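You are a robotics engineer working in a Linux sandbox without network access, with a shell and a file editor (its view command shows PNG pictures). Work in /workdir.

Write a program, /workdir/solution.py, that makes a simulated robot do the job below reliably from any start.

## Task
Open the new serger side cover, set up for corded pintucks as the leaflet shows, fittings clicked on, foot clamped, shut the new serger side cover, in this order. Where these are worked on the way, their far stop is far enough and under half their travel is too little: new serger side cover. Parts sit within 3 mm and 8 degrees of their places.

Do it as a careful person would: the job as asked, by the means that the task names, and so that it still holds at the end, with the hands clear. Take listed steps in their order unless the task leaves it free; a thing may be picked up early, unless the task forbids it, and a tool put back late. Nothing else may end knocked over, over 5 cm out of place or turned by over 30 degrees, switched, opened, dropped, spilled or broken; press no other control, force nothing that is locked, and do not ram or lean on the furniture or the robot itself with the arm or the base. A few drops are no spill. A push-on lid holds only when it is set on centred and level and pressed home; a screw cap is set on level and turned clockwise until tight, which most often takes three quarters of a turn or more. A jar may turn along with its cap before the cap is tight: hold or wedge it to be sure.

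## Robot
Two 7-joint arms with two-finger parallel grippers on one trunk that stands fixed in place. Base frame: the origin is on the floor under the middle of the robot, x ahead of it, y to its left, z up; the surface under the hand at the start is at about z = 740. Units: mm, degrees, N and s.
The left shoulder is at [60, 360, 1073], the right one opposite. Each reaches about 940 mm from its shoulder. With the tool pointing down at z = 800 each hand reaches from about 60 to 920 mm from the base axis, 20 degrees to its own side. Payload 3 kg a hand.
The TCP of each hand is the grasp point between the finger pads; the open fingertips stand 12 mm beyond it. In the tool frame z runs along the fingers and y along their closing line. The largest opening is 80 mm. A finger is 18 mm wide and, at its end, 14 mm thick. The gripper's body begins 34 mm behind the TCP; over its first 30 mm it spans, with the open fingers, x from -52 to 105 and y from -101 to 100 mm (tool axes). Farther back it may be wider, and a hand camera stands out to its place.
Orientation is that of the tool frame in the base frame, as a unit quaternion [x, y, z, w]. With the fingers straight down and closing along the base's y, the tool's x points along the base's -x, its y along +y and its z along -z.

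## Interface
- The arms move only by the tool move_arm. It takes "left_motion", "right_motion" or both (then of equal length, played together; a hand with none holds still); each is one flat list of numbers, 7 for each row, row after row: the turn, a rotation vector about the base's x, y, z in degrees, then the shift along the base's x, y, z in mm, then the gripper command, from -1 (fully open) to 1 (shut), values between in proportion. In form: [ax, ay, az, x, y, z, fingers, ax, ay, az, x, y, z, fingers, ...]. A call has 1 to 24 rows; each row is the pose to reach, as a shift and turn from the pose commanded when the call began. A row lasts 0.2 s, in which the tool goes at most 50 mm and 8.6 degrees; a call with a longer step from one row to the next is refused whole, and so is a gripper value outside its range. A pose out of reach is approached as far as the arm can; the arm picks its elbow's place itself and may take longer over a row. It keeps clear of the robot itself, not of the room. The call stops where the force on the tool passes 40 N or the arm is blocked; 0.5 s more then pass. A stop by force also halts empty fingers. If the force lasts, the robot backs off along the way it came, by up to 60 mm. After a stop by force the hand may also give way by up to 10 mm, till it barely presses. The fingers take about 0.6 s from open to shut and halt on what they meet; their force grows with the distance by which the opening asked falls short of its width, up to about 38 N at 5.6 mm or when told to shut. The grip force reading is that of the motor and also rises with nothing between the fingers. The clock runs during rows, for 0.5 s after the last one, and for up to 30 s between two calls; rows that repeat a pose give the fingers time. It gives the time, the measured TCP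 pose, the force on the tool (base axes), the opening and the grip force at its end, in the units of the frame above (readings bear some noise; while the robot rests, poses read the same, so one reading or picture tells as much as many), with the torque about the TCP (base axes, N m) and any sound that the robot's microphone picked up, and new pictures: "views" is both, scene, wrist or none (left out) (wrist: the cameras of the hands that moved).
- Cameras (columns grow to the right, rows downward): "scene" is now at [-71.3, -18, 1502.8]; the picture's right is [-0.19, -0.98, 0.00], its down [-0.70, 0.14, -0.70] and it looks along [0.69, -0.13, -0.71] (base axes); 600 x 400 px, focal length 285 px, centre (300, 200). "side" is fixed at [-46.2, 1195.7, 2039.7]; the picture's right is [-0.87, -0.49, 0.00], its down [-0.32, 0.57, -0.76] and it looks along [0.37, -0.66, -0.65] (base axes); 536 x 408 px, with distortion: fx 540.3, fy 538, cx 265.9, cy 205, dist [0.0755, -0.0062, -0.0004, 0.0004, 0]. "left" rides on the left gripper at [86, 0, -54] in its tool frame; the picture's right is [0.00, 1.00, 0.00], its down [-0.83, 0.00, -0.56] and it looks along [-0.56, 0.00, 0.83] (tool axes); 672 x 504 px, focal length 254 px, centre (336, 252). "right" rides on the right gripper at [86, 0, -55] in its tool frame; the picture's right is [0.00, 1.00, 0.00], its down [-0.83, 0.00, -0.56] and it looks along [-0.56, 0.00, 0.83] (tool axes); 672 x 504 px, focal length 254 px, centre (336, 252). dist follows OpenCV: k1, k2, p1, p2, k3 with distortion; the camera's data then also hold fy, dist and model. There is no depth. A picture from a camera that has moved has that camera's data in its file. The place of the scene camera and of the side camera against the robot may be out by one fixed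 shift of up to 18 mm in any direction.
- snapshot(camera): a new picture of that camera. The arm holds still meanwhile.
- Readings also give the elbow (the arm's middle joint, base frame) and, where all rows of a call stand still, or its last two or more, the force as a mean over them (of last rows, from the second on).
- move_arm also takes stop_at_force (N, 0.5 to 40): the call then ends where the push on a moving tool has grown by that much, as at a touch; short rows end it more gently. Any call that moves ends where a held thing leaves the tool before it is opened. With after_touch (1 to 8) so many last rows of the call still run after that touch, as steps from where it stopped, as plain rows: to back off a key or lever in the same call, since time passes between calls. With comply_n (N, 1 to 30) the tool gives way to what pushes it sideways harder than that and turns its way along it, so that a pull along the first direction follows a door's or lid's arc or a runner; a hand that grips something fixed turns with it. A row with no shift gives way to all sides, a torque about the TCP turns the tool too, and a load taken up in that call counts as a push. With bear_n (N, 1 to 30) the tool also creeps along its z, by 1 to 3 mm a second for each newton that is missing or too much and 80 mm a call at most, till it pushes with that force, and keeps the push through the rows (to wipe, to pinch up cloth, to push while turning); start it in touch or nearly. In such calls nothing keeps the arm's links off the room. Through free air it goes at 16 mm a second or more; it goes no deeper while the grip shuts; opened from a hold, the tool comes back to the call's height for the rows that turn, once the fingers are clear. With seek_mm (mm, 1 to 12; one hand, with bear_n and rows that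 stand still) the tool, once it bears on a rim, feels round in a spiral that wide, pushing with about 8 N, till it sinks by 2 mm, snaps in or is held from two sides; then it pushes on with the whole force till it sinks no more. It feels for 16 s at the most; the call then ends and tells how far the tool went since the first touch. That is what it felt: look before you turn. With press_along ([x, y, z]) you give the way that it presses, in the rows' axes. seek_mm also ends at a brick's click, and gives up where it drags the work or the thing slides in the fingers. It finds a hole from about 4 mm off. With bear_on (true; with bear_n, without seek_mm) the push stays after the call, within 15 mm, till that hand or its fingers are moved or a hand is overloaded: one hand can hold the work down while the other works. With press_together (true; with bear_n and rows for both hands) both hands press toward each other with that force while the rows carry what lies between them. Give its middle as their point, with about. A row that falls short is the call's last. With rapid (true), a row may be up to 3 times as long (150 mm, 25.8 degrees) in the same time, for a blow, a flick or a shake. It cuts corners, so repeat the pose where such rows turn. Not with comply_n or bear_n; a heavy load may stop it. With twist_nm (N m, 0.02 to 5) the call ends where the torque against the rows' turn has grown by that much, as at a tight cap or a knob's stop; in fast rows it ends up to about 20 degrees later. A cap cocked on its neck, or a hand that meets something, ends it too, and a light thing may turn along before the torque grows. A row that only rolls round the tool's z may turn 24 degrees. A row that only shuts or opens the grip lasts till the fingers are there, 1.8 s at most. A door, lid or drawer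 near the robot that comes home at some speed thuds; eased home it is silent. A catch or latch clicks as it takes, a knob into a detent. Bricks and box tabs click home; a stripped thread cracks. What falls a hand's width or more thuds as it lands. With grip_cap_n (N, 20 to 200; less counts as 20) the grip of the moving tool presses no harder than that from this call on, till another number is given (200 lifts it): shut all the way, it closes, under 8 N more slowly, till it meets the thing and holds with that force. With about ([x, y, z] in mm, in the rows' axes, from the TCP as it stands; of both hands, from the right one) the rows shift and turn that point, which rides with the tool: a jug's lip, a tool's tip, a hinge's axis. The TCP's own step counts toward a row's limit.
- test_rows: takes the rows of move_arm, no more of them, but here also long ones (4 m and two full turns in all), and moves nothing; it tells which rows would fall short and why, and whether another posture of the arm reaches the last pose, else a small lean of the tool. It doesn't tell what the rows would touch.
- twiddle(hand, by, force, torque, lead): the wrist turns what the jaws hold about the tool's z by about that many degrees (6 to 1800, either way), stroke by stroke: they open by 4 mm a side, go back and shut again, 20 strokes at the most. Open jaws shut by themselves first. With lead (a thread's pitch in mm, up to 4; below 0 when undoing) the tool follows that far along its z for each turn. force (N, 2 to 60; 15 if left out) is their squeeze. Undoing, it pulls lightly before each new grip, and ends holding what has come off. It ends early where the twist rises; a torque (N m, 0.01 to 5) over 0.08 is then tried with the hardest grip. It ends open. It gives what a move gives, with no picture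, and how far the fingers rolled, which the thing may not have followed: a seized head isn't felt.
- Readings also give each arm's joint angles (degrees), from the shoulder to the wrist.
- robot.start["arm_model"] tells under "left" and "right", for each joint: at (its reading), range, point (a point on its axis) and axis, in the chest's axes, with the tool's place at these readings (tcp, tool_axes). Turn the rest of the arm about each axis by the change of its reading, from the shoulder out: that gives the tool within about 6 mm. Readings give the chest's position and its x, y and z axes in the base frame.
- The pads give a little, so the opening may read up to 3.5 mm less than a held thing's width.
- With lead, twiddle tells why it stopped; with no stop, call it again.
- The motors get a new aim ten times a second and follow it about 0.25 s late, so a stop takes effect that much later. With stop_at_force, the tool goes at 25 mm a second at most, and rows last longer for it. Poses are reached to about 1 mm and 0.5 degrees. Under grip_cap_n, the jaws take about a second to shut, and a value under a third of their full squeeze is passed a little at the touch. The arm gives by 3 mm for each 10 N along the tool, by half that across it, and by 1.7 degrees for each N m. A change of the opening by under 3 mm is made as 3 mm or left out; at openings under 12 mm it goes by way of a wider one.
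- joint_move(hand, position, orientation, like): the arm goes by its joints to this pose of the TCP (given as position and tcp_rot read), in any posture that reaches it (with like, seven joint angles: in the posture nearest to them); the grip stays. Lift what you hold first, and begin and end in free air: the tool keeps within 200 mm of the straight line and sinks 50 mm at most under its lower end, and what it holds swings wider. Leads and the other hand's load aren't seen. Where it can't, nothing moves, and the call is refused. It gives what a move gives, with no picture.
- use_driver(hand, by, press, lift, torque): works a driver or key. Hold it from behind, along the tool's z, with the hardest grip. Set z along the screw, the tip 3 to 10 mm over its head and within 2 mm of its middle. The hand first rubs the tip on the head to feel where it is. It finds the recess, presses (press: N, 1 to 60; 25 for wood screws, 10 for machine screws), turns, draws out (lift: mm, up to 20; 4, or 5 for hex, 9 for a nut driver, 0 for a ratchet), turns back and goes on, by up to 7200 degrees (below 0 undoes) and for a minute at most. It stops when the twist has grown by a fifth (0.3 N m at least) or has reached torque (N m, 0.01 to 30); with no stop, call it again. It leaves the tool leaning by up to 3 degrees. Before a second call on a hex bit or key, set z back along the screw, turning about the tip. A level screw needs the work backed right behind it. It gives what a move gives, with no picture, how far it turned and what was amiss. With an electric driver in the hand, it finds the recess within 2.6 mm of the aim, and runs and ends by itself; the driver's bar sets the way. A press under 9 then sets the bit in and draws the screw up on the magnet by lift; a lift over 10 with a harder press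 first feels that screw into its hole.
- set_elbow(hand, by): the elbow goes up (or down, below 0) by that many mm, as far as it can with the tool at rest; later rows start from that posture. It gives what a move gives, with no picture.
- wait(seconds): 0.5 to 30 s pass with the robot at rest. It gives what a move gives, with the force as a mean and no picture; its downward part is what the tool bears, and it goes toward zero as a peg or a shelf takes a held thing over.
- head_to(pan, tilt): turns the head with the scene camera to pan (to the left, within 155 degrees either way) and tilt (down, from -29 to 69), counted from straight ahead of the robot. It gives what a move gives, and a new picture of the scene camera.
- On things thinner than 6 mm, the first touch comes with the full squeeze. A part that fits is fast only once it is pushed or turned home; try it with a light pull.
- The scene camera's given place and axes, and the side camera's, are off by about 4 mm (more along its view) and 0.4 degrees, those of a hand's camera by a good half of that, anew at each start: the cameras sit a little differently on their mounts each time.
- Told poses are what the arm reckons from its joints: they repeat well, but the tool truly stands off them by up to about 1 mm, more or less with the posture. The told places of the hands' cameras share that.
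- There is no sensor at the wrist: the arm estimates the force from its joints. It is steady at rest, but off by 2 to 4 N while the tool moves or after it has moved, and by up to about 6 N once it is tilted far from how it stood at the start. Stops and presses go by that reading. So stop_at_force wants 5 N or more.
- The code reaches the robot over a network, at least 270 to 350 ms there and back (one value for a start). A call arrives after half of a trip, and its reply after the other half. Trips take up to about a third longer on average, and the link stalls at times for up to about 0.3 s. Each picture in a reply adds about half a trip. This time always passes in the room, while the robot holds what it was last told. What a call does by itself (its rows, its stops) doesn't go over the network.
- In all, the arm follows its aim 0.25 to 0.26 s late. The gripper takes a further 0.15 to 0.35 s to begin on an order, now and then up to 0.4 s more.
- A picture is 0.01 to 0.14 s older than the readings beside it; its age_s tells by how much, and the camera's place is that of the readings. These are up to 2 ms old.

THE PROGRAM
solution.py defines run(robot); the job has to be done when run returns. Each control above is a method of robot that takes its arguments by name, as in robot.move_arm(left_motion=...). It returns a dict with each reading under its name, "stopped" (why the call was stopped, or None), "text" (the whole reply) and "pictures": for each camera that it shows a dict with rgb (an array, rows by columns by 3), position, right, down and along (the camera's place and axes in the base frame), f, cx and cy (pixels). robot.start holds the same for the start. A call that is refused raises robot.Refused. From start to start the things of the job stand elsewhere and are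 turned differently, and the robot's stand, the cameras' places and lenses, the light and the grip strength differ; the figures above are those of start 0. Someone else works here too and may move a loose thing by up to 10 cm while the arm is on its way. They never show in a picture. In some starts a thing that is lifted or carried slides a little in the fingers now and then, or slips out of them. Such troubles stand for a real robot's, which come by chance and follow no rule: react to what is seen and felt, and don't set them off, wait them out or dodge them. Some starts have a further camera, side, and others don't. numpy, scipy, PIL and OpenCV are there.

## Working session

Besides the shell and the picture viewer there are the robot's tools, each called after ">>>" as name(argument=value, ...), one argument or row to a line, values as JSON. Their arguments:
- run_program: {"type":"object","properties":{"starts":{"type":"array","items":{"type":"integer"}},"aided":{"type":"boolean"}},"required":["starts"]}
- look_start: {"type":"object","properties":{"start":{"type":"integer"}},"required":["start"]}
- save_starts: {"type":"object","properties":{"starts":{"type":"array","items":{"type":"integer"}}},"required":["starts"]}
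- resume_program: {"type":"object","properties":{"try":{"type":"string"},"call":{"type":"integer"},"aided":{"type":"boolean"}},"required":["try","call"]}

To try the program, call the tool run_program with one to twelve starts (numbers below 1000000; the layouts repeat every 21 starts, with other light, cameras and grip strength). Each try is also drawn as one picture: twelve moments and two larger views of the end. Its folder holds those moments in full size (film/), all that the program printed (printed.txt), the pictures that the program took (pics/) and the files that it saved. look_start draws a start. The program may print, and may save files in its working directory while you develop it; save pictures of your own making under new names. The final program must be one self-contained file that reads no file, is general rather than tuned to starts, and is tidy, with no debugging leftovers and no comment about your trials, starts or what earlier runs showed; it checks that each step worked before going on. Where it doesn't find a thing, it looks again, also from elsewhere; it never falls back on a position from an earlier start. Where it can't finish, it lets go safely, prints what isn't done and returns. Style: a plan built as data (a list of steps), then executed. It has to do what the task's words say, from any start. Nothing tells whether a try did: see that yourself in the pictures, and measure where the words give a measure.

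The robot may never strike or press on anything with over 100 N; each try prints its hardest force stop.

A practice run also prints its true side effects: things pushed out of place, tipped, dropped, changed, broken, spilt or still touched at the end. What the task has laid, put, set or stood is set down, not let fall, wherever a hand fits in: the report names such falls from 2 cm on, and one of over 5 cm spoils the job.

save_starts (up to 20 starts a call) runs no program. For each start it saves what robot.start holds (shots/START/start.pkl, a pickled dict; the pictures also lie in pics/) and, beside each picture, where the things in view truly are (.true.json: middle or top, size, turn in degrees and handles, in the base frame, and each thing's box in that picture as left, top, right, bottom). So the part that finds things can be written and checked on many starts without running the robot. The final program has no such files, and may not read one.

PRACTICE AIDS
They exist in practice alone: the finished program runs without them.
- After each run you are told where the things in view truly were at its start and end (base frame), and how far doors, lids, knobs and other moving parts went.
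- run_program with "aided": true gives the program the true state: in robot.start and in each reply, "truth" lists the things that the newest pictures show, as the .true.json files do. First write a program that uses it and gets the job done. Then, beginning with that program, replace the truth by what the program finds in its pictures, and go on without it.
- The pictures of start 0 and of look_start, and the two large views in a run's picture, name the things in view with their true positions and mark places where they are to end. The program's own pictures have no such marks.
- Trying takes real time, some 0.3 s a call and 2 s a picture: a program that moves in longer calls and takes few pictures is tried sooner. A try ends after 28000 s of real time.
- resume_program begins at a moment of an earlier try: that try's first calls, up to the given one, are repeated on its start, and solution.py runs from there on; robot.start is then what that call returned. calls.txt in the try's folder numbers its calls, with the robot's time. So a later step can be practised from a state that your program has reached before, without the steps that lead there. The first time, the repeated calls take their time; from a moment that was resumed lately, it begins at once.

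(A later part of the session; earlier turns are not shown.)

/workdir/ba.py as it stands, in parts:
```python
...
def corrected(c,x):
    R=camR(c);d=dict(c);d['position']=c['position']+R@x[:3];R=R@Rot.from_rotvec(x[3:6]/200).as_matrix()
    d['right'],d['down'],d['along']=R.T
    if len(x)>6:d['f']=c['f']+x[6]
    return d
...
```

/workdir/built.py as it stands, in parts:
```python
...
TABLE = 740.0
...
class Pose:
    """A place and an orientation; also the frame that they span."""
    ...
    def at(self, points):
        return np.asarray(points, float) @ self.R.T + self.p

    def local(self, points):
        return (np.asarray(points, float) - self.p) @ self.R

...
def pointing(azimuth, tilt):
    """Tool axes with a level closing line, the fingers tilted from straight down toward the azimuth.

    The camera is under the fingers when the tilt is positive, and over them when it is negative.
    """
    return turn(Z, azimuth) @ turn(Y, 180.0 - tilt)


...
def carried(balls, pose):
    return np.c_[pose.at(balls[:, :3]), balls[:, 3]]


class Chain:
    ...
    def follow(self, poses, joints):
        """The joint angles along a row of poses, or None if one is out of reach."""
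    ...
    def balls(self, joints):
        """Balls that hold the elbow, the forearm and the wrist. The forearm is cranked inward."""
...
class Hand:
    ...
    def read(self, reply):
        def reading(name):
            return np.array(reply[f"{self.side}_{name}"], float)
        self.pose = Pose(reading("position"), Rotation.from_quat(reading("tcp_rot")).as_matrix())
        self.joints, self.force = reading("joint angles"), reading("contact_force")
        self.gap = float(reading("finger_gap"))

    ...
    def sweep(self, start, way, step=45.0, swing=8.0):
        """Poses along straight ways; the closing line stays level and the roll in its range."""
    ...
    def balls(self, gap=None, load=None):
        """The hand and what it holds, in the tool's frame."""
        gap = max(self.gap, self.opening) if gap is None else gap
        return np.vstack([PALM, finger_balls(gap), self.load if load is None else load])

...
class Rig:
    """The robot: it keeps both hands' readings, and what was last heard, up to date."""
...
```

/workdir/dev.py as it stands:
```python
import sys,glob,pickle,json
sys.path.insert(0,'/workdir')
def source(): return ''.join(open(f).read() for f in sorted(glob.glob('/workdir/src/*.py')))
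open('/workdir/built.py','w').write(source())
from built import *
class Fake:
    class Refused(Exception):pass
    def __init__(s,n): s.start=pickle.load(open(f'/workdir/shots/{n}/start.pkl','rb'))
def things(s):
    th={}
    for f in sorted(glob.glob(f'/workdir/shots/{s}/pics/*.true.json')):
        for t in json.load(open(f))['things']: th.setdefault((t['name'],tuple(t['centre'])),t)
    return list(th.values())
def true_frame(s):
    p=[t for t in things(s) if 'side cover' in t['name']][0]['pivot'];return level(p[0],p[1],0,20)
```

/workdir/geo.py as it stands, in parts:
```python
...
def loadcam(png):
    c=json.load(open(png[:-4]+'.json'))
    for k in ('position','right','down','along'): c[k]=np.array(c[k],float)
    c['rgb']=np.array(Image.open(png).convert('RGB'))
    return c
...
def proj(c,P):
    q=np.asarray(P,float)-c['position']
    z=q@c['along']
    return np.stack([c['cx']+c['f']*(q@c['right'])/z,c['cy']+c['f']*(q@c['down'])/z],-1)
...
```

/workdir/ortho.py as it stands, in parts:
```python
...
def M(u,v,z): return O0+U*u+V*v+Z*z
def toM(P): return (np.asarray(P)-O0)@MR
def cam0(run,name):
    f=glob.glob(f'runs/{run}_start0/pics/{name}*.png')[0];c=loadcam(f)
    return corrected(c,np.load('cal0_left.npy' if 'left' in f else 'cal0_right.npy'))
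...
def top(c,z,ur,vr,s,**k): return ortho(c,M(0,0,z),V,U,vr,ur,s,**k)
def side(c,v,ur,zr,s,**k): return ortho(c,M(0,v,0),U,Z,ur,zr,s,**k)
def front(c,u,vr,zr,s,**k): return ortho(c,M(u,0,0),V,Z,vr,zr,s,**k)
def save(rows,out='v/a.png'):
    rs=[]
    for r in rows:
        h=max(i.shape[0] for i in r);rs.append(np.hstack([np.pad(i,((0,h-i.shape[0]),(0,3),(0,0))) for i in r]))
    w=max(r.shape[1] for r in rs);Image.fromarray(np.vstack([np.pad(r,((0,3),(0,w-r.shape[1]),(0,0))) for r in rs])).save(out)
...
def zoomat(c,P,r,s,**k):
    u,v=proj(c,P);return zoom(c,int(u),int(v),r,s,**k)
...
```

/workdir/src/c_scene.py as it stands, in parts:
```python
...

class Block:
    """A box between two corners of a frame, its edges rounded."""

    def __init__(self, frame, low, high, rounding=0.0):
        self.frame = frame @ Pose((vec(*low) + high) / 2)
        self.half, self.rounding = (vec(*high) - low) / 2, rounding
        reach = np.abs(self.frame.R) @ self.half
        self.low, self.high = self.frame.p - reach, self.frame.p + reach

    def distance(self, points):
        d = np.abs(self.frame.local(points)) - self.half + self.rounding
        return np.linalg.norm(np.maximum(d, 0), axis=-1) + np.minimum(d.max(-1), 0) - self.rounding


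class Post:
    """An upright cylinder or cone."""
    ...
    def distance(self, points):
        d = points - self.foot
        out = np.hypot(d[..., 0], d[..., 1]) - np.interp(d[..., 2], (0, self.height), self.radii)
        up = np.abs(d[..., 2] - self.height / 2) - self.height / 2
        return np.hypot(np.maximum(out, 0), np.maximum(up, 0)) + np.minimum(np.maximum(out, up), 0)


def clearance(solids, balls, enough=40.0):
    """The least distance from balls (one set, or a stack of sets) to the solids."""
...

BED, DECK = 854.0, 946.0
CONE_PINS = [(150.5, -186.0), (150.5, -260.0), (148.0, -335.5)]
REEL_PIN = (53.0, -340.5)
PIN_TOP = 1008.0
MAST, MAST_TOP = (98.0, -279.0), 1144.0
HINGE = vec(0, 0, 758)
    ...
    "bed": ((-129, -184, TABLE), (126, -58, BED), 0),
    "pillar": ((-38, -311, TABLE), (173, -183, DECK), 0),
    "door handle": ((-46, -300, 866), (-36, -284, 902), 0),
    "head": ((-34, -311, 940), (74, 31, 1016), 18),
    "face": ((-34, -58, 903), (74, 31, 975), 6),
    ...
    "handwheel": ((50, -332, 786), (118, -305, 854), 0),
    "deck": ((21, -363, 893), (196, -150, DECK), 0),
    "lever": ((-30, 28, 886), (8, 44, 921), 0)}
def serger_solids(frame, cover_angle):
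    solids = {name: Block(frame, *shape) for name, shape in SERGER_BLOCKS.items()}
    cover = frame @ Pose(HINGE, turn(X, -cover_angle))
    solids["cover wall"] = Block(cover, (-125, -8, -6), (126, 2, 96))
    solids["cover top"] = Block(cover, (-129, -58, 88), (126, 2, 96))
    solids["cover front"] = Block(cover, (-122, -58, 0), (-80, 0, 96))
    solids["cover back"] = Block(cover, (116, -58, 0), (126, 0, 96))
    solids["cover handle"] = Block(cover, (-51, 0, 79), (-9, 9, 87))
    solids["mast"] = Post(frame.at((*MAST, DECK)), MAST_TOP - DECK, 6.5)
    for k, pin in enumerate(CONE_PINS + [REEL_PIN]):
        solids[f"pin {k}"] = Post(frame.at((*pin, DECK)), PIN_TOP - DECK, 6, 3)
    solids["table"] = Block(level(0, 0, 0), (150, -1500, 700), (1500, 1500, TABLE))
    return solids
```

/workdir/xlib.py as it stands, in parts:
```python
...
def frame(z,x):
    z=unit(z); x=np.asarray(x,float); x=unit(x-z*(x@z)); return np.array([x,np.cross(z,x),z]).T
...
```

View /workdir/v/a.png

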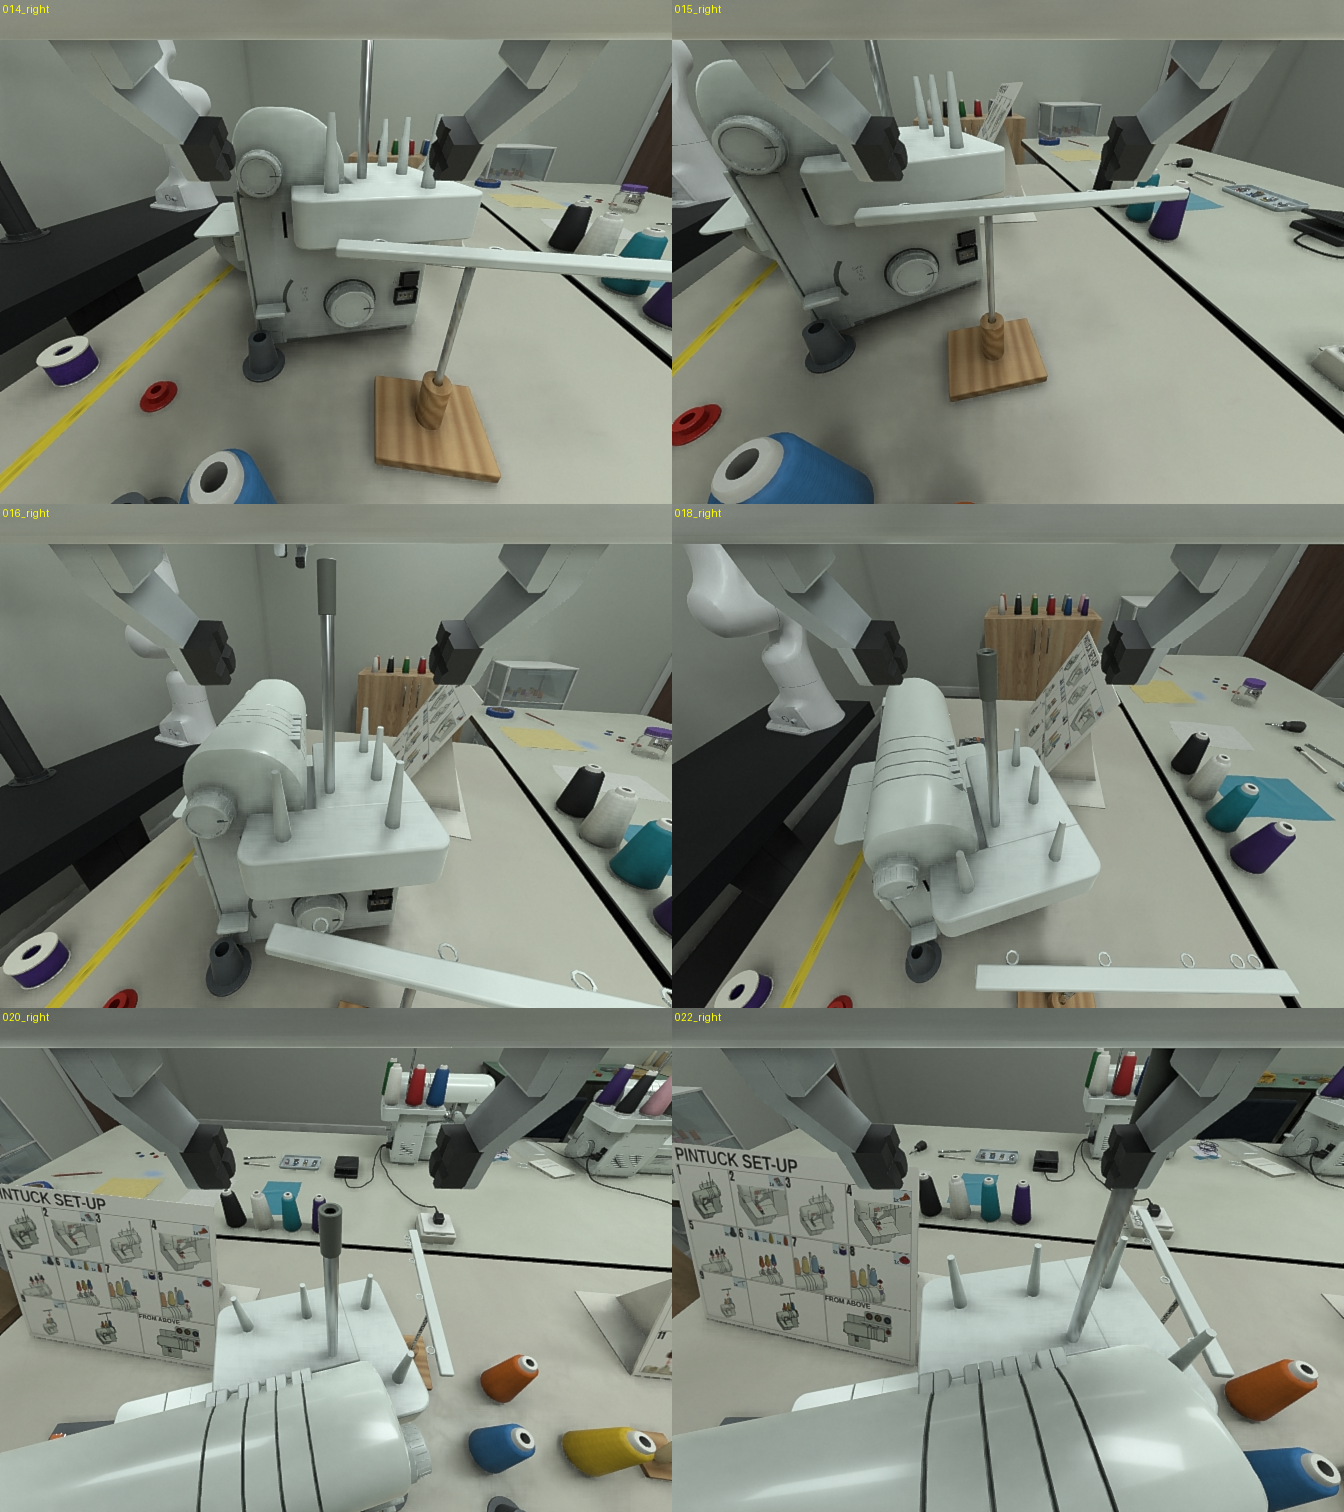

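```bash
cd /workdir && python -c "
from ortho import *
a=cam0('006','014_right');b=cam0('006','016_right');c=cam0('006','022_right');d=cam0('006','020_right');e=cam0('006','018_right')
save([[side(a,-310,(-60,210),(1040,880),3),side(b,-310,(-60,210),(1040,880),3)],
[side(b,-340.5,(30,76),(1020,935),5),side(b,-335,(127,173),(1020,935),5),side(b,-260,(127,173),(1020,935),5),side(b,-186,(127,173),(1020,935),5),side(a,-340.5,(30,76),(1020,935),5),side(a,-260,(127,173),(1020,935),5),side(a,-186,(127,173),(1020,935),5)],
[front(c,150,(-160,-360),(1020,935),4),front(d,150,(-160,-360),(1020,935),4)]])
"
```

```text
(no output)
```

View /workdir/v/a.png

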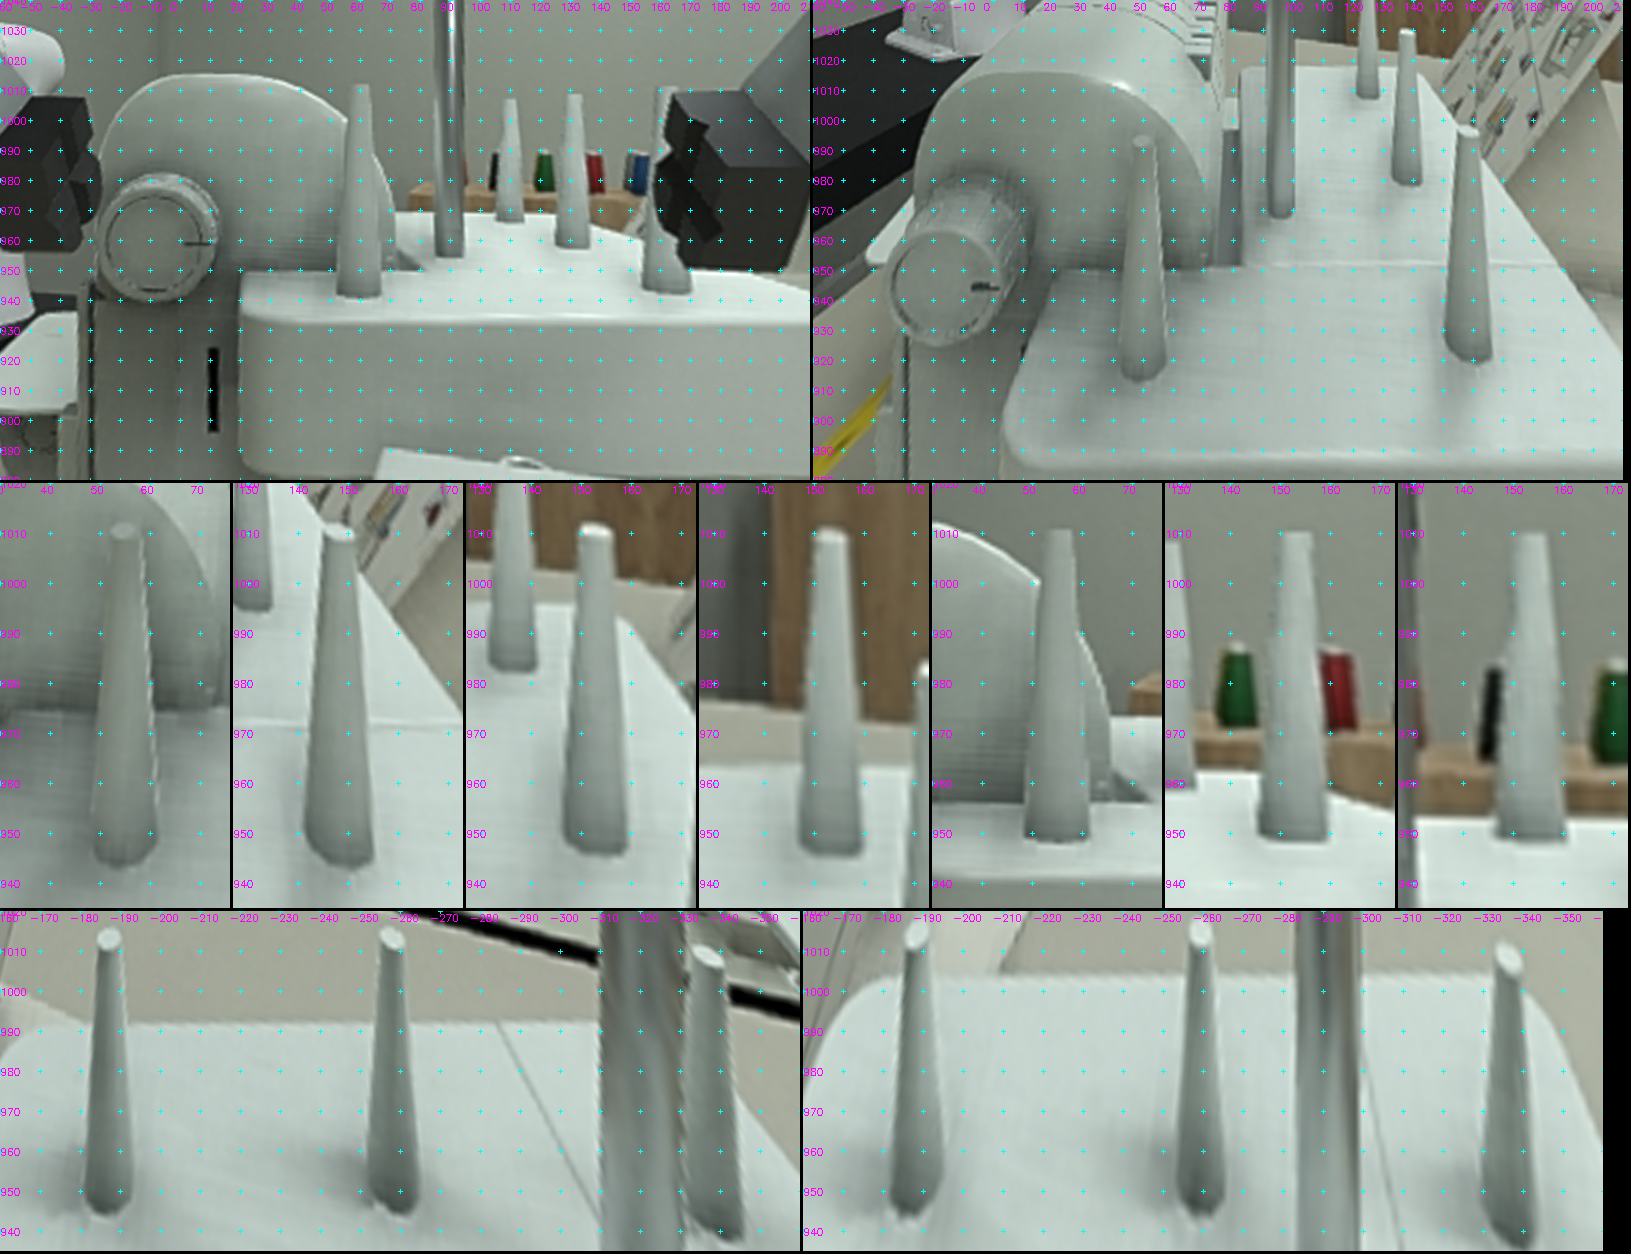

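```bash
cd /workdir && python -c "
from ortho import *
a=cam0('006','014_right');b=cam0('006','016_right');c=cam0('006','022_right');d=cam0('006','020_right');e=cam0('006','018_right')
def T(l):
    P,r=tri([(c,*proj(c,M(*p))) for c,p in l]);print(np.round(toM(P),1),r)
T([(b,(153.4,-186,1009.5)),(a,(153.8,-186,1010)),(c,(150,-186.3,1013)),(d,(150,-187.5,1014))])
T([(b,(152.8,-260,1011)),(a,(153.3,-260,1010.3)),(c,(150,-257.5,1013.3)),(d,(150,-258.3,1014))])
T([(b,(148,-335,1010.5)),(c,(150,-337,1008)),(d,(150,-336.3,1008))])
f=cam0('006','019_right');g=cam0('006','023_right')
save([[top(x,1010,(75,35),(-320,-360),8) for x in (b,e,f,d,c)],[top(x,1144,(113,83),(-264,-294),10) for x in (e,f,d,g)],[top(x,950,(210,10),(-140,-380),2.5) for x in (e,d)]])
"
```

```text
[ 153.5 -186.1 1009.7] [array([-0.1,  0.2]), array([ 0.2, -0.2]), array([-0.2, -0. ]), array([0.1, 0.1])]
[ 153.4 -258.6 1010.3] [array([-0.1, -0.2]), array([ 0.5, -0.1]), array([0.1, 0. ]), array([-0.1,  0.4])]
[ 147.9 -335.1 1010.4] [array([ 0. , -0.2]), array([-0.2,  0.4]), array([ 0.1, -0.2])]
```

View /workdir/v/a.png

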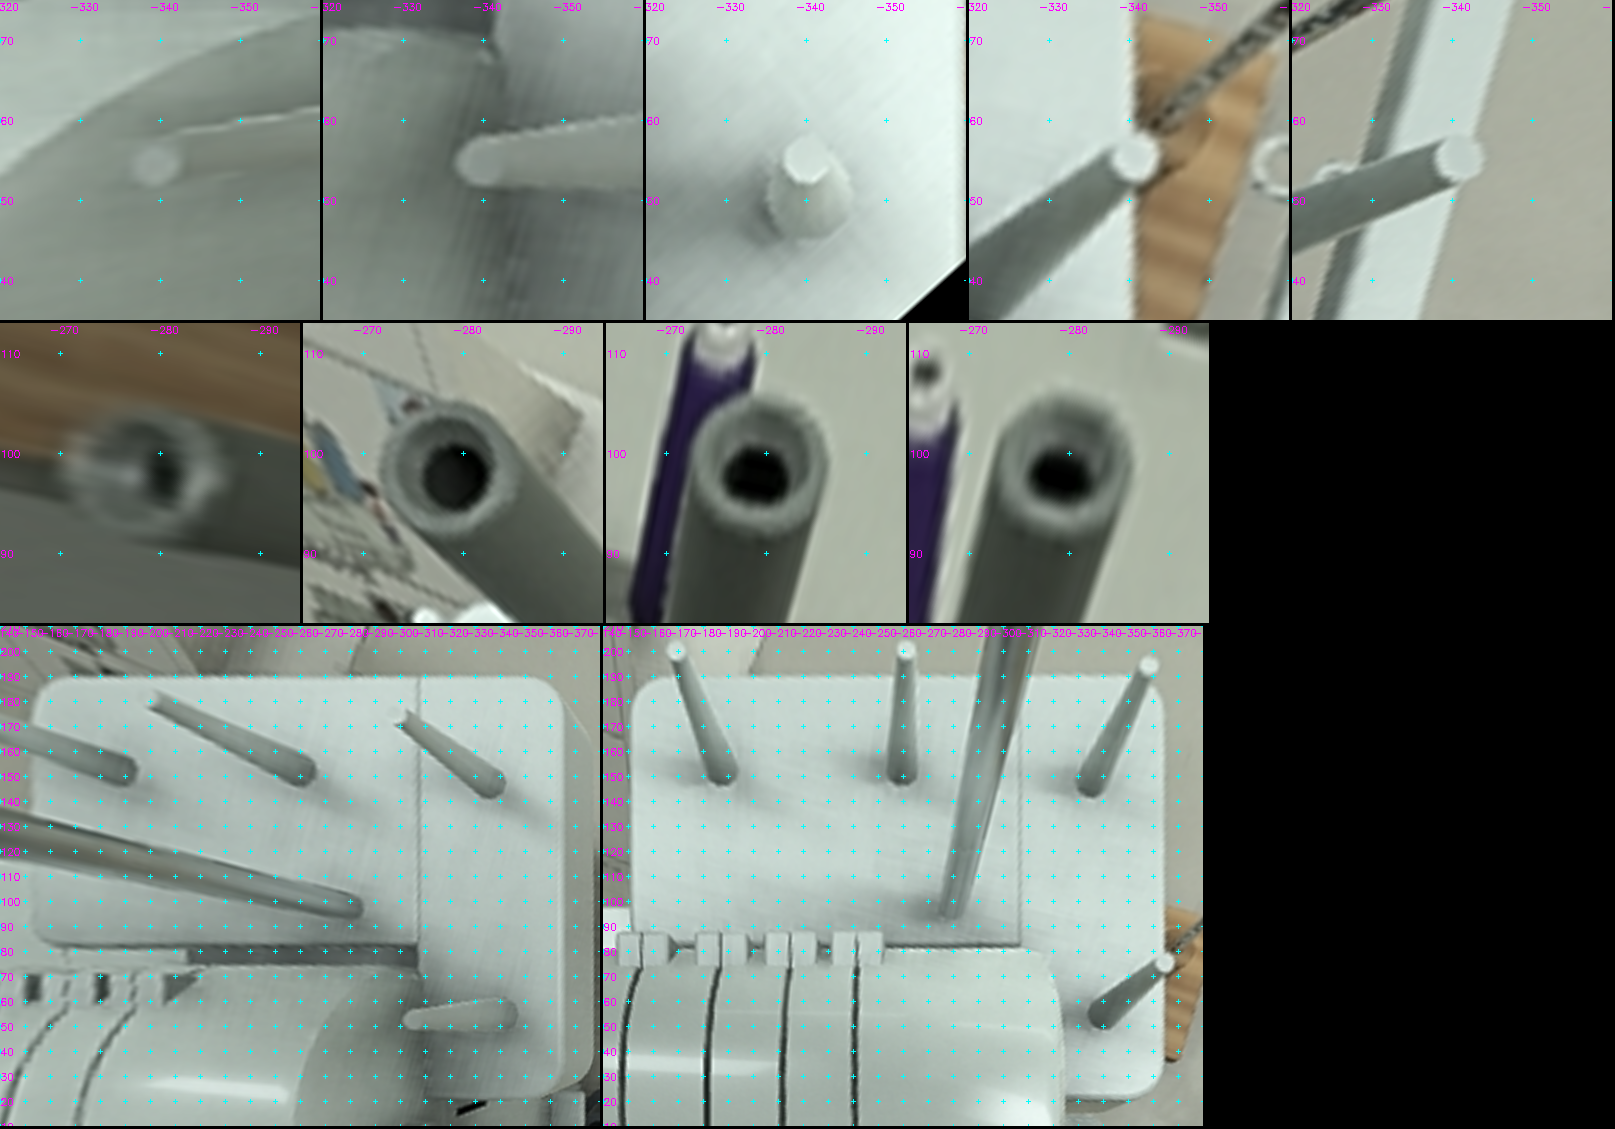

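```bash
cd /workdir
python - <<'E'
import re
s=open('/workdir/src/c_scene.py').read()
s=s.replace('''    """A box between two corners of a frame, its edges rounded."""''','''    """A box between two corners of a frame, its edges along the frame's y rounded."""''')
s=s.replace('''        d = np.abs(self.frame.local(points)) - self.half + self.rounding
        return np.linalg.norm(np.maximum(d, 0), axis=-1) + np.minimum(d.max(-1), 0) - self.rounding
''','''        d = np.abs(self.frame.local(points)) - self.half
        return joined(joined(d[..., 0] + self.rounding, d[..., 2] + self.rounding) - self.rounding, d[..., 1])
''')
s=s.replace('''        up = np.abs(d[..., 2] - self.height / 2) - self.height / 2
        return np.hypot(np.maximum(out, 0), np.maximum(up, 0)) + np.minimum(np.maximum(out, up), 0)
''','''        return joined(out, np.abs(d[..., 2] - self.height / 2) - self.height / 2)
''')
s=s.replace('''class Block:''','''def joined(a, b):
    """The signed distance to a corner, from the signed distances to its two faces."""
    return np.hypot(np.maximum(a, 0), np.maximum(b, 0)) + np.minimum(np.maximum(a, b), 0)


class Block:''')
s=s.replace('BED, DECK = 854.0, 946.0','BED, DECK = 854.0, 950.0')
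s=s.replace('[(150.5, -186.0), (150.5, -260.0), (148.0, -335.5)]','[(153.5, -186.1), (153.4, -258.6), (148.0, -335.1)]')
s=s.replace('(53.0, -340.5)','(55.0, -340.0)').replace('1008.0','1010.0').replace('(98.0, -279.0)','(98.7, -279.0)')
s=s.replace('"head": ((-34, -311, 940), (74, 31, 1016), 18),','"head": ((-34, -308, 920), (75, 31, 1016), 38),\n    "thread guides": ((70, -308, 940), (83, -120, 998), 0),')
s=s.replace('(-38, -311, TABLE), (173, -183, DECK)','(-38, -308, TABLE), (173, -183, DECK)')
s=s.replace('(196, -150, DECK)','(190, -149, DECK)')
s=s.replace('PIN_TOP - DECK, 6, 3','PIN_TOP - DECK, 6.5, 3')
open('/workdir/src/c_scene.py','w').write(s)
E
cat > t_place.py <<'E'
from dev import *
import sys,time
def ring(r,z,b,n=10): return np.array([((r-b)*np.cos(a),(r-b)*np.sin(a),z,b) for a in np.arange(n)*2*np.pi/n])
jobs=[]
def solids_at(F,stage,k):
    S=serger_solids(F,55)
    for j in range(3):
        if stage=='holder' and j<k or stage=='cone' and j>k: S[f'h{j}']=Post(F.at((*CONE_PINS[j],DECK)),44,17,12.5)
        if stage=='cone' and j<k or stage in('reel','cap'): S[f'c{j}']=Post(F.at((*CONE_PINS[j],DECK+3)),112,28.5,14.5)
    if stage=='cap': S['reel']=Post(F.at((*REEL_PIN,DECK)),36,21)
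    S.pop(f'pin {k}')
    return list(S.values())
def search(rig,F,stage,k,hand,zt,zh,gap,tilts=range(-80,81,10)):
    S=solids_at(F,stage,k);pin=(CONE_PINS+[REEL_PIN])[k]
    own=hand.balls(gap);out=[]
    for tilt in tilts:
        cand=[]
        azs=np.arange(-180,180,5)
        P=[[Pose(F.at((*pin,z)),pointing(az,tilt)) for z in (zh,(zh+zt)/2,zt)] for az in azs]
        c=clearance(S,[[carried(own,p) for p in ps] for ps in P]).min(1)
        best=None
        for i in np.argsort(-c):
            if c[i]<0 or best and c[i]<best[0]: break
            ps=P[i];sh=hand.chain.points[0]
            ok=True
            for p in ps[::2]:
                f=p.p-207*p.R[:,2];d=sh-f;a=d@p.R[:,2]
                if np.hypot(a,np.sqrt(d@d-a*a)-88)>716: ok=False
            if not ok: continue
            pre=Pose(sh+(ps[0].p-sh)*0.75+(0,0,120),ps[0].R)
            q=hand.chain.follow(hand.sweep(hand.pose,[pre,ps[0]],60,15)+ps,hand.joints)
            if q is None: continue
            cc=min(c[i],clearance(S,[hand.chain.balls(x) for x in q[-3:]]).min())
            if best is None or cc>best[0]: best=(cc,azs[i])
        if best and best[0]>0: out.append(f'{tilt}:({best[1]},{best[0]:.0f})')
    return ' '.join(out)
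if __name__=='__main__':
  for s in map(int,sys.argv[1:]):
    rig=Rig(Fake(s));F=true_frame(s);print('== layout',s,F.p)
    for stage,k,zt,zh,gap in [('holder',0,990,1055,36),('holder',1,990,1055,36),('holder',2,990,1055,36),('cone',0,1045,1105,46),('cone',1,1045,1105,46),('cone',2,1045,1105,46),('reel',3,982,1047,52),('cap',3,998,1027,30)]:
        for hand in (rig.right,rig.left):
            if hand is rig.left and k>=2: continue
            print(stage,k,hand.side,search(rig,F,stage,k,hand,zt,zh,gap),flush=True)
E
time python t_place.py 13 17 2 9 0
```

```text
== layout 13 [618. 170.   0.]
holder 0 right -40:(160,1) -30:(-130,0)
holder 0 left -80:(85,3) -70:(85,3) -60:(85,4) -50:(85,6) -40:(90,9) -30:(95,9) -20:(155,12) 20:(-35,7) 30:(-85,9) 40:(-90,9) 50:(-95,6) 60:(-95,4) 70:(-95,3) 80:(-95,3)
holder 1 right 
holder 1 left 
holder 2 right 30:(65,2)
cone 0 right -80:(155,8) -70:(155,20) -60:(150,30) -50:(155,38) -40:(165,16) -30:(-130,3) 30:(45,15) 40:(-15,1)
cone 0 left -80:(85,35) -70:(85,40) -60:(95,40) -50:(90,40) -40:(95,40) -30:(110,40) -20:(140,40) 20:(-55,40) 30:(-60,40) 40:(-85,40) 50:(-85,40) 60:(-90,40) 70:(-90,37) 80:(-80,24)
cone 1 right 
cone 1 left 40:(-55,5)
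cone 2 right -80:(-100,23) -70:(-100,29) -60:(-105,30) -50:(-105,28) -40:(-110,15) 40:(70,16) 50:(75,28) 60:(75,30) 70:(80,29) 80:(80,23)
reel 3 right -80:(-85,3) -70:(-85,2) -60:(-85,2) -50:(-85,3) -40:(-80,3) -30:(-85,3) -20:(-85,3) 0:(140,3) 10:(90,2) 20:(95,3) 30:(95,3) 40:(100,3) 50:(95,3) 60:(95,2) 70:(95,2) 80:(95,3)
cap 3 right -80:(-105,1) -70:(-105,0) 70:(110,0) 80:(110,1)
== layout 17 [618. -30.   0.]
holder 0 right -40:(160,1) -30:(165,9) -20:(155,12) -10:(150,16) 10:(-30,15) 20:(-35,7) 30:(-65,2)
holder 0 left 
holder 1 right -30:(125,0) 30:(-65,2)
holder 1 left 
holder 2 right -40:(-100,2) -30:(-110,1) -10:(-160,7) 10:(10,3) 30:(65,2) 40:(80,2)
cone 0 right -80:(145,13) -70:(140,25) -60:(115,34) -50:(135,40) -40:(135,40) -30:(120,40) -20:(130,40) -10:(-135,40) 10:(40,40) 20:(-50,40) 30:(-60,40) 40:(-60,40) 50:(-60,40) 60:(-65,34) 70:(-45,16) 80:(-35,0)
cone 0 left -80:(105,23) -60:(120,18) -50:(135,40) 50:(-45,23) 60:(-60,34) 70:(-70,28) 80:(-75,22)
cone 1 right -10:(-175,3) 10:(0,3) 30:(-60,4) 40:(-55,5)
cone 1 left 
cone 2 right -80:(-100,23) -70:(-100,29) -60:(-105,30) -50:(-105,28) -40:(-105,22) -20:(-170,1) 30:(65,2) 40:(75,22) 50:(75,28) 60:(75,30) 70:(80,29) 80:(80,23)
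reel 3 right -80:(-85,3) -70:(-85,2) -60:(-85,2) -50:(-85,3) -40:(-80,3) -30:(-85,3) -20:(-85,3) -10:(-35,0) 0:(140,3) 10:(90,2) 20:(95,3) 30:(95,3) 40:(100,3) 50:(95,3) 60:(95,2) 70:(95,2) 80:(95,3)
cap 3 right -80:(-105,1) -70:(-105,0) 70:(85,0) 80:(85,1)
== layout 2 [568. 120.   0.]
holder 0 right -40:(160,1) -30:(165,9) -20:(155,12) -10:(-125,20) 10:(-30,15) 20:(-35,7) 30:(-40,1)
holder 0 left -80:(85,3) -70:(80,11) -60:(75,18) -50:(75,19) -40:(75,20) -30:(80,16) -20:(85,15) -10:(150,16) 10:(-30,15) 20:(-95,18) 30:(-100,16) 40:(-105,20) 50:(-105,19) 60:(-105,18) 70:(-105,19) 80:(-100,11)
holder 1 right -30:(125,0) 30:(-60,1)
holder 1 left 30:(-75,4) 40:(-85,5)
holder 2 right -80:(-80,7) -70:(-80,5) -60:(-80,5) -50:(-80,3) -40:(-80,5) -30:(-95,6) -20:(-90,10) -10:(-95,9) 10:(85,10) 20:(90,10) 30:(85,6) 40:(100,4) 50:(100,3) 60:(100,4) 70:(100,5) 80:(100,7)
cone 0 right -80:(150,10) -70:(145,24) -60:(140,33) -50:(135,40) -40:(135,40) -30:(135,40) -20:(145,34) -10:(-130,40) 10:(40,40) 20:(-35,34) 30:(-45,40) 40:(-50,38) 50:(-50,31) 60:(-50,27) 70:(-35,2)
cone 0 left -80:(75,40) -70:(75,40) -60:(75,40) -50:(75,40) -40:(80,40) -30:(120,40) -20:(135,40) -10:(140,34) 10:(-40,34) 20:(-80,40) 30:(-80,40) 40:(-85,40) 50:(-105,40) 60:(-105,40) 70:(-90,37) 80:(-80,24)
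cone 1 right -10:(-175,3) 10:(0,3) 40:(-55,5)
cone 1 left 30:(-60,4) 40:(-55,5)
cone 2 right -80:(-80,29) -70:(-80,34) -60:(-85,32) -50:(-85,32) -40:(-85,32) -30:(-90,31) -20:(-95,19) -10:(-165,12) 10:(15,12) 20:(85,19) 30:(90,31) 40:(95,32) 50:(95,32) 60:(95,32) 70:(100,34) 80:(100,29)
reel 3 right -80:(-65,3) -70:(-85,2) -60:(-85,2) -50:(-85,3) -40:(-80,3) -30:(-85,3) -20:(-85,3) -10:(-35,0) 0:(140,3) 10:(90,2) 20:(95,3) 30:(95,3) 40:(100,3) 50:(95,3) 60:(95,2) 70:(95,2) 80:(115,3)
cap 3 right -80:(-105,1) -70:(-105,0) 70:(110,0) 80:(110,1)
== layout 9 [518. 170.   0.]
holder 0 right -40:(160,1) -30:(165,9) -20:(155,12) -10:(-125,20) 10:(-30,15) 20:(-35,7) 30:(-40,1)
holder 0 left -80:(85,3) -70:(80,11) -60:(55,22) -50:(60,26) -40:(60,26) -30:(55,26) -20:(55,26) -10:(50,27) 0:(-125,27) 10:(-120,27) 20:(-125,26) 30:(-130,26) 40:(-115,26) 50:(-115,26) 60:(-120,27) 70:(-125,21) 80:(-100,11)
holder 1 right -30:(125,0) -20:(110,7) -10:(105,6) 0:(-105,6) 10:(-75,6) 20:(-70,7) 30:(-65,2)
holder 1 left -50:(80,5) -40:(75,11) -30:(80,13) -20:(80,17) -10:(80,19) 10:(-95,17) 20:(-100,19) 30:(-105,18) 40:(-105,11) 50:(-100,2)
holder 2 right -80:(-70,23) -70:(-70,20) -60:(-65,25) -50:(-65,22) -40:(-65,19) -30:(-65,17) -20:(-60,18) -10:(-60,16) 0:(-75,12) 10:(135,16) 20:(120,18) 30:(115,17) 40:(115,19) 50:(115,22) 60:(115,25) 70:(110,20) 80:(110,23)
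cone 0 right -80:(150,10) -70:(145,24) -60:(140,33) -50:(135,40) -40:(135,40) -30:(135,40) -20:(135,40) -10:(-130,40) 10:(40,40) 20:(-45,40) 30:(-50,40) 40:(-50,38) 50:(-50,31) 60:(-50,27) 70:(-45,18)
cone 0 left -80:(60,40) -70:(65,40) -60:(60,40) -50:(60,40) -40:(60,40) -30:(120,40) -20:(120,40) -10:(-130,40) 0:(-150,40) 10:(-150,40) 20:(-120,40) 30:(-120,40) 40:(-125,40) 50:(-120,40) 60:(-120,40) 70:(-90,37) 80:(-80,24)
cone 1 right -70:(-65,3) -60:(-65,1) -10:(-100,3) 10:(80,3) 30:(-60,4) 40:(-55,5)
cone 1 left -40:(80,3) -30:(75,9) -20:(80,8) -10:(100,11) 10:(-80,11) 20:(-100,19) 30:(-95,14) 40:(-90,9)
cone 2 right -80:(-70,39) -70:(-70,38) -60:(-70,38) -50:(-70,38) -40:(-75,35) -30:(-80,34) -20:(-80,35) -10:(-75,33) 0:(-65,27) 10:(105,32) 20:(105,36) 30:(110,39) 40:(110,38) 50:(110,38) 60:(110,38) 70:(110,38) 80:(110,36)
reel 3 right -80:(-65,3) -70:(-85,2) -60:(-85,2) -50:(-85,3) -40:(-80,3) -30:(-85,3) -20:(-85,3) -10:(-35,0) 0:(140,3) 10:(90,2) 20:(95,3) 30:(95,3) 40:(100,3) 50:(95,3) 60:(95,2) 70:(95,2) 80:(115,3)
cap 3 right -80:(-105,1) -70:(-105,0) 70:(110,0) 80:(110,1)
== layout 0 [518.  70.   0.]
holder 0 right -40:(100,3) -30:(95,9) -20:(85,15) -10:(50,27) 0:(55,24) 10:(-120,27) 20:(-95,18) 30:(-85,9) 40:(-80,2)
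holder 0 left -80:(85,3) -70:(80,11) -60:(65,21) -50:(65,26) -40:(65,26) -30:(65,26) -20:(65,19) -10:(-130,17) 10:(-115,27) 20:(-115,26) 30:(-115,26) 40:(-115,26) 50:(-115,26) 60:(-115,27) 70:(-110,20) 80:(-100,11)
holder 1 right -30:(90,5) -20:(80,17) -10:(85,17) 0:(-105,6) 10:(-95,17) 20:(-100,19) 30:(-90,12) 40:(-85,5)
holder 1 left -50:(80,5) -40:(85,1) -30:(90,5) -20:(115,4) 20:(-65,4) 30:(-90,12) 40:(-95,9) 50:(-100,2)
holder 2 right -80:(-70,23) -70:(-70,20) -60:(-65,25) -50:(-65,22) -40:(-60,24) -30:(-60,18) -20:(-60,18) -10:(-60,15) 0:(-90,8) 10:(140,16) 20:(135,26) 30:(125,26) 40:(120,25) 50:(115,22) 60:(115,25) 70:(110,20) 80:(110,23)
cone 0 right -80:(145,13) -70:(130,26) -60:(110,36) -50:(135,40) -40:(135,40) -30:(120,40) -20:(120,40) -10:(-130,40) 0:(-150,40) 10:(-105,40) 20:(-80,40) 30:(-80,40) 40:(-60,40) 50:(-60,40) 60:(-70,35) 70:(-45,20)
cone 0 left -80:(65,40) -70:(65,40) -60:(65,40) -50:(65,40) -40:(70,40) -30:(120,40) -20:(130,40) -10:(135,40) 10:(-80,40) 20:(-105,40) 30:(-110,40) 40:(-110,40) 50:(-115,40) 60:(-110,40) 70:(-90,37) 80:(-80,24)
cone 1 right -70:(-65,3) -60:(-65,1) -20:(100,4) -10:(75,19) 0:(75,16) 10:(-90,17) 20:(-90,11) 30:(-85,7) 40:(-55,5)
cone 1 left 30:(-60,4) 40:(-90,9)
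cone 2 right -80:(-70,39) -70:(-70,38) -60:(-70,38) -50:(-70,38) -40:(-75,35) -30:(-80,34) -20:(-80,35) -10:(-75,33) 0:(-65,27) 10:(105,32) 20:(105,36) 30:(115,40) 40:(115,40) 50:(110,38) 60:(110,38) 70:(110,38) 80:(110,36)
reel 3 right -80:(-65,3) -70:(-85,2) -60:(-85,2) -50:(-85,3) -40:(-80,3) -30:(-85,3) -20:(-85,3) -10:(-35,0) 0:(140,3) 10:(90,2) 20:(95,3) 30:(95,3) 40:(100,3) 50:(95,3) 60:(95,2) 70:(95,2) 80:(115,3)
cap 3 right -80:(-105,1) -70:(-105,0) 70:(110,0) 80:(110,1)
real	1m10.876s
user	1m8.147s
sys	0m2.777s
```

```bash
cd /workdir && python -c "
from ortho import *
import glob
P=np.array([599,225,764.])
L=[]
for f in sorted(glob.glob('runs/00[345]_start0/pics/*_left.png')):
    c=corrected(loadcam(f),np.load('cal0_left.npy'));d=np.linalg.norm(c['position']-P);uv=proj(c,P)
    if d<230 and 0<uv[0]<672 and 0<uv[1]<450 and (P-c['position'])@c['along']>0: print(f,round(d),np.round(uv),np.round(toM(c['position'])));L.append((c,d))
ims=[cv2.resize(zoomat(c,P,int(11000/d),4,step=1000),(520,520)) for c,d in L][:9]
save([ims[i:i+3] for i in range(0,len(ims),3)])
"
```

```text
runs/004_start0/pics/016_left.png 159 [332. 255.] [ 97. 133. 919.]
runs/004_start0/pics/017_left.png 130 [330. 259.] [ 40. 153. 851.]
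runs/004_start0/pics/019_left.png 137 [331. 261.] [149. 222. 851.]
runs/005_start0/pics/028_left.png 221 [240. 204.] [ 77. 219. 953.]
runs/005_start0/pics/029_left.png 195 [280. 114.] [ 91. 135. 954.]
runs/005_start0/pics/034_left.png 124 [290. 293.] [ 51. 155. 853.]
runs/005_start0/pics/035_left.png 106 [282. 266.] [ 36. 158. 795.]
runs/005_start0/pics/036_left.png 130 [315. 296.] [119. 235. 821.]
runs/005_start0/pics/038_left.png 99 [309. 253.] [ 70.  63. 821.]
```

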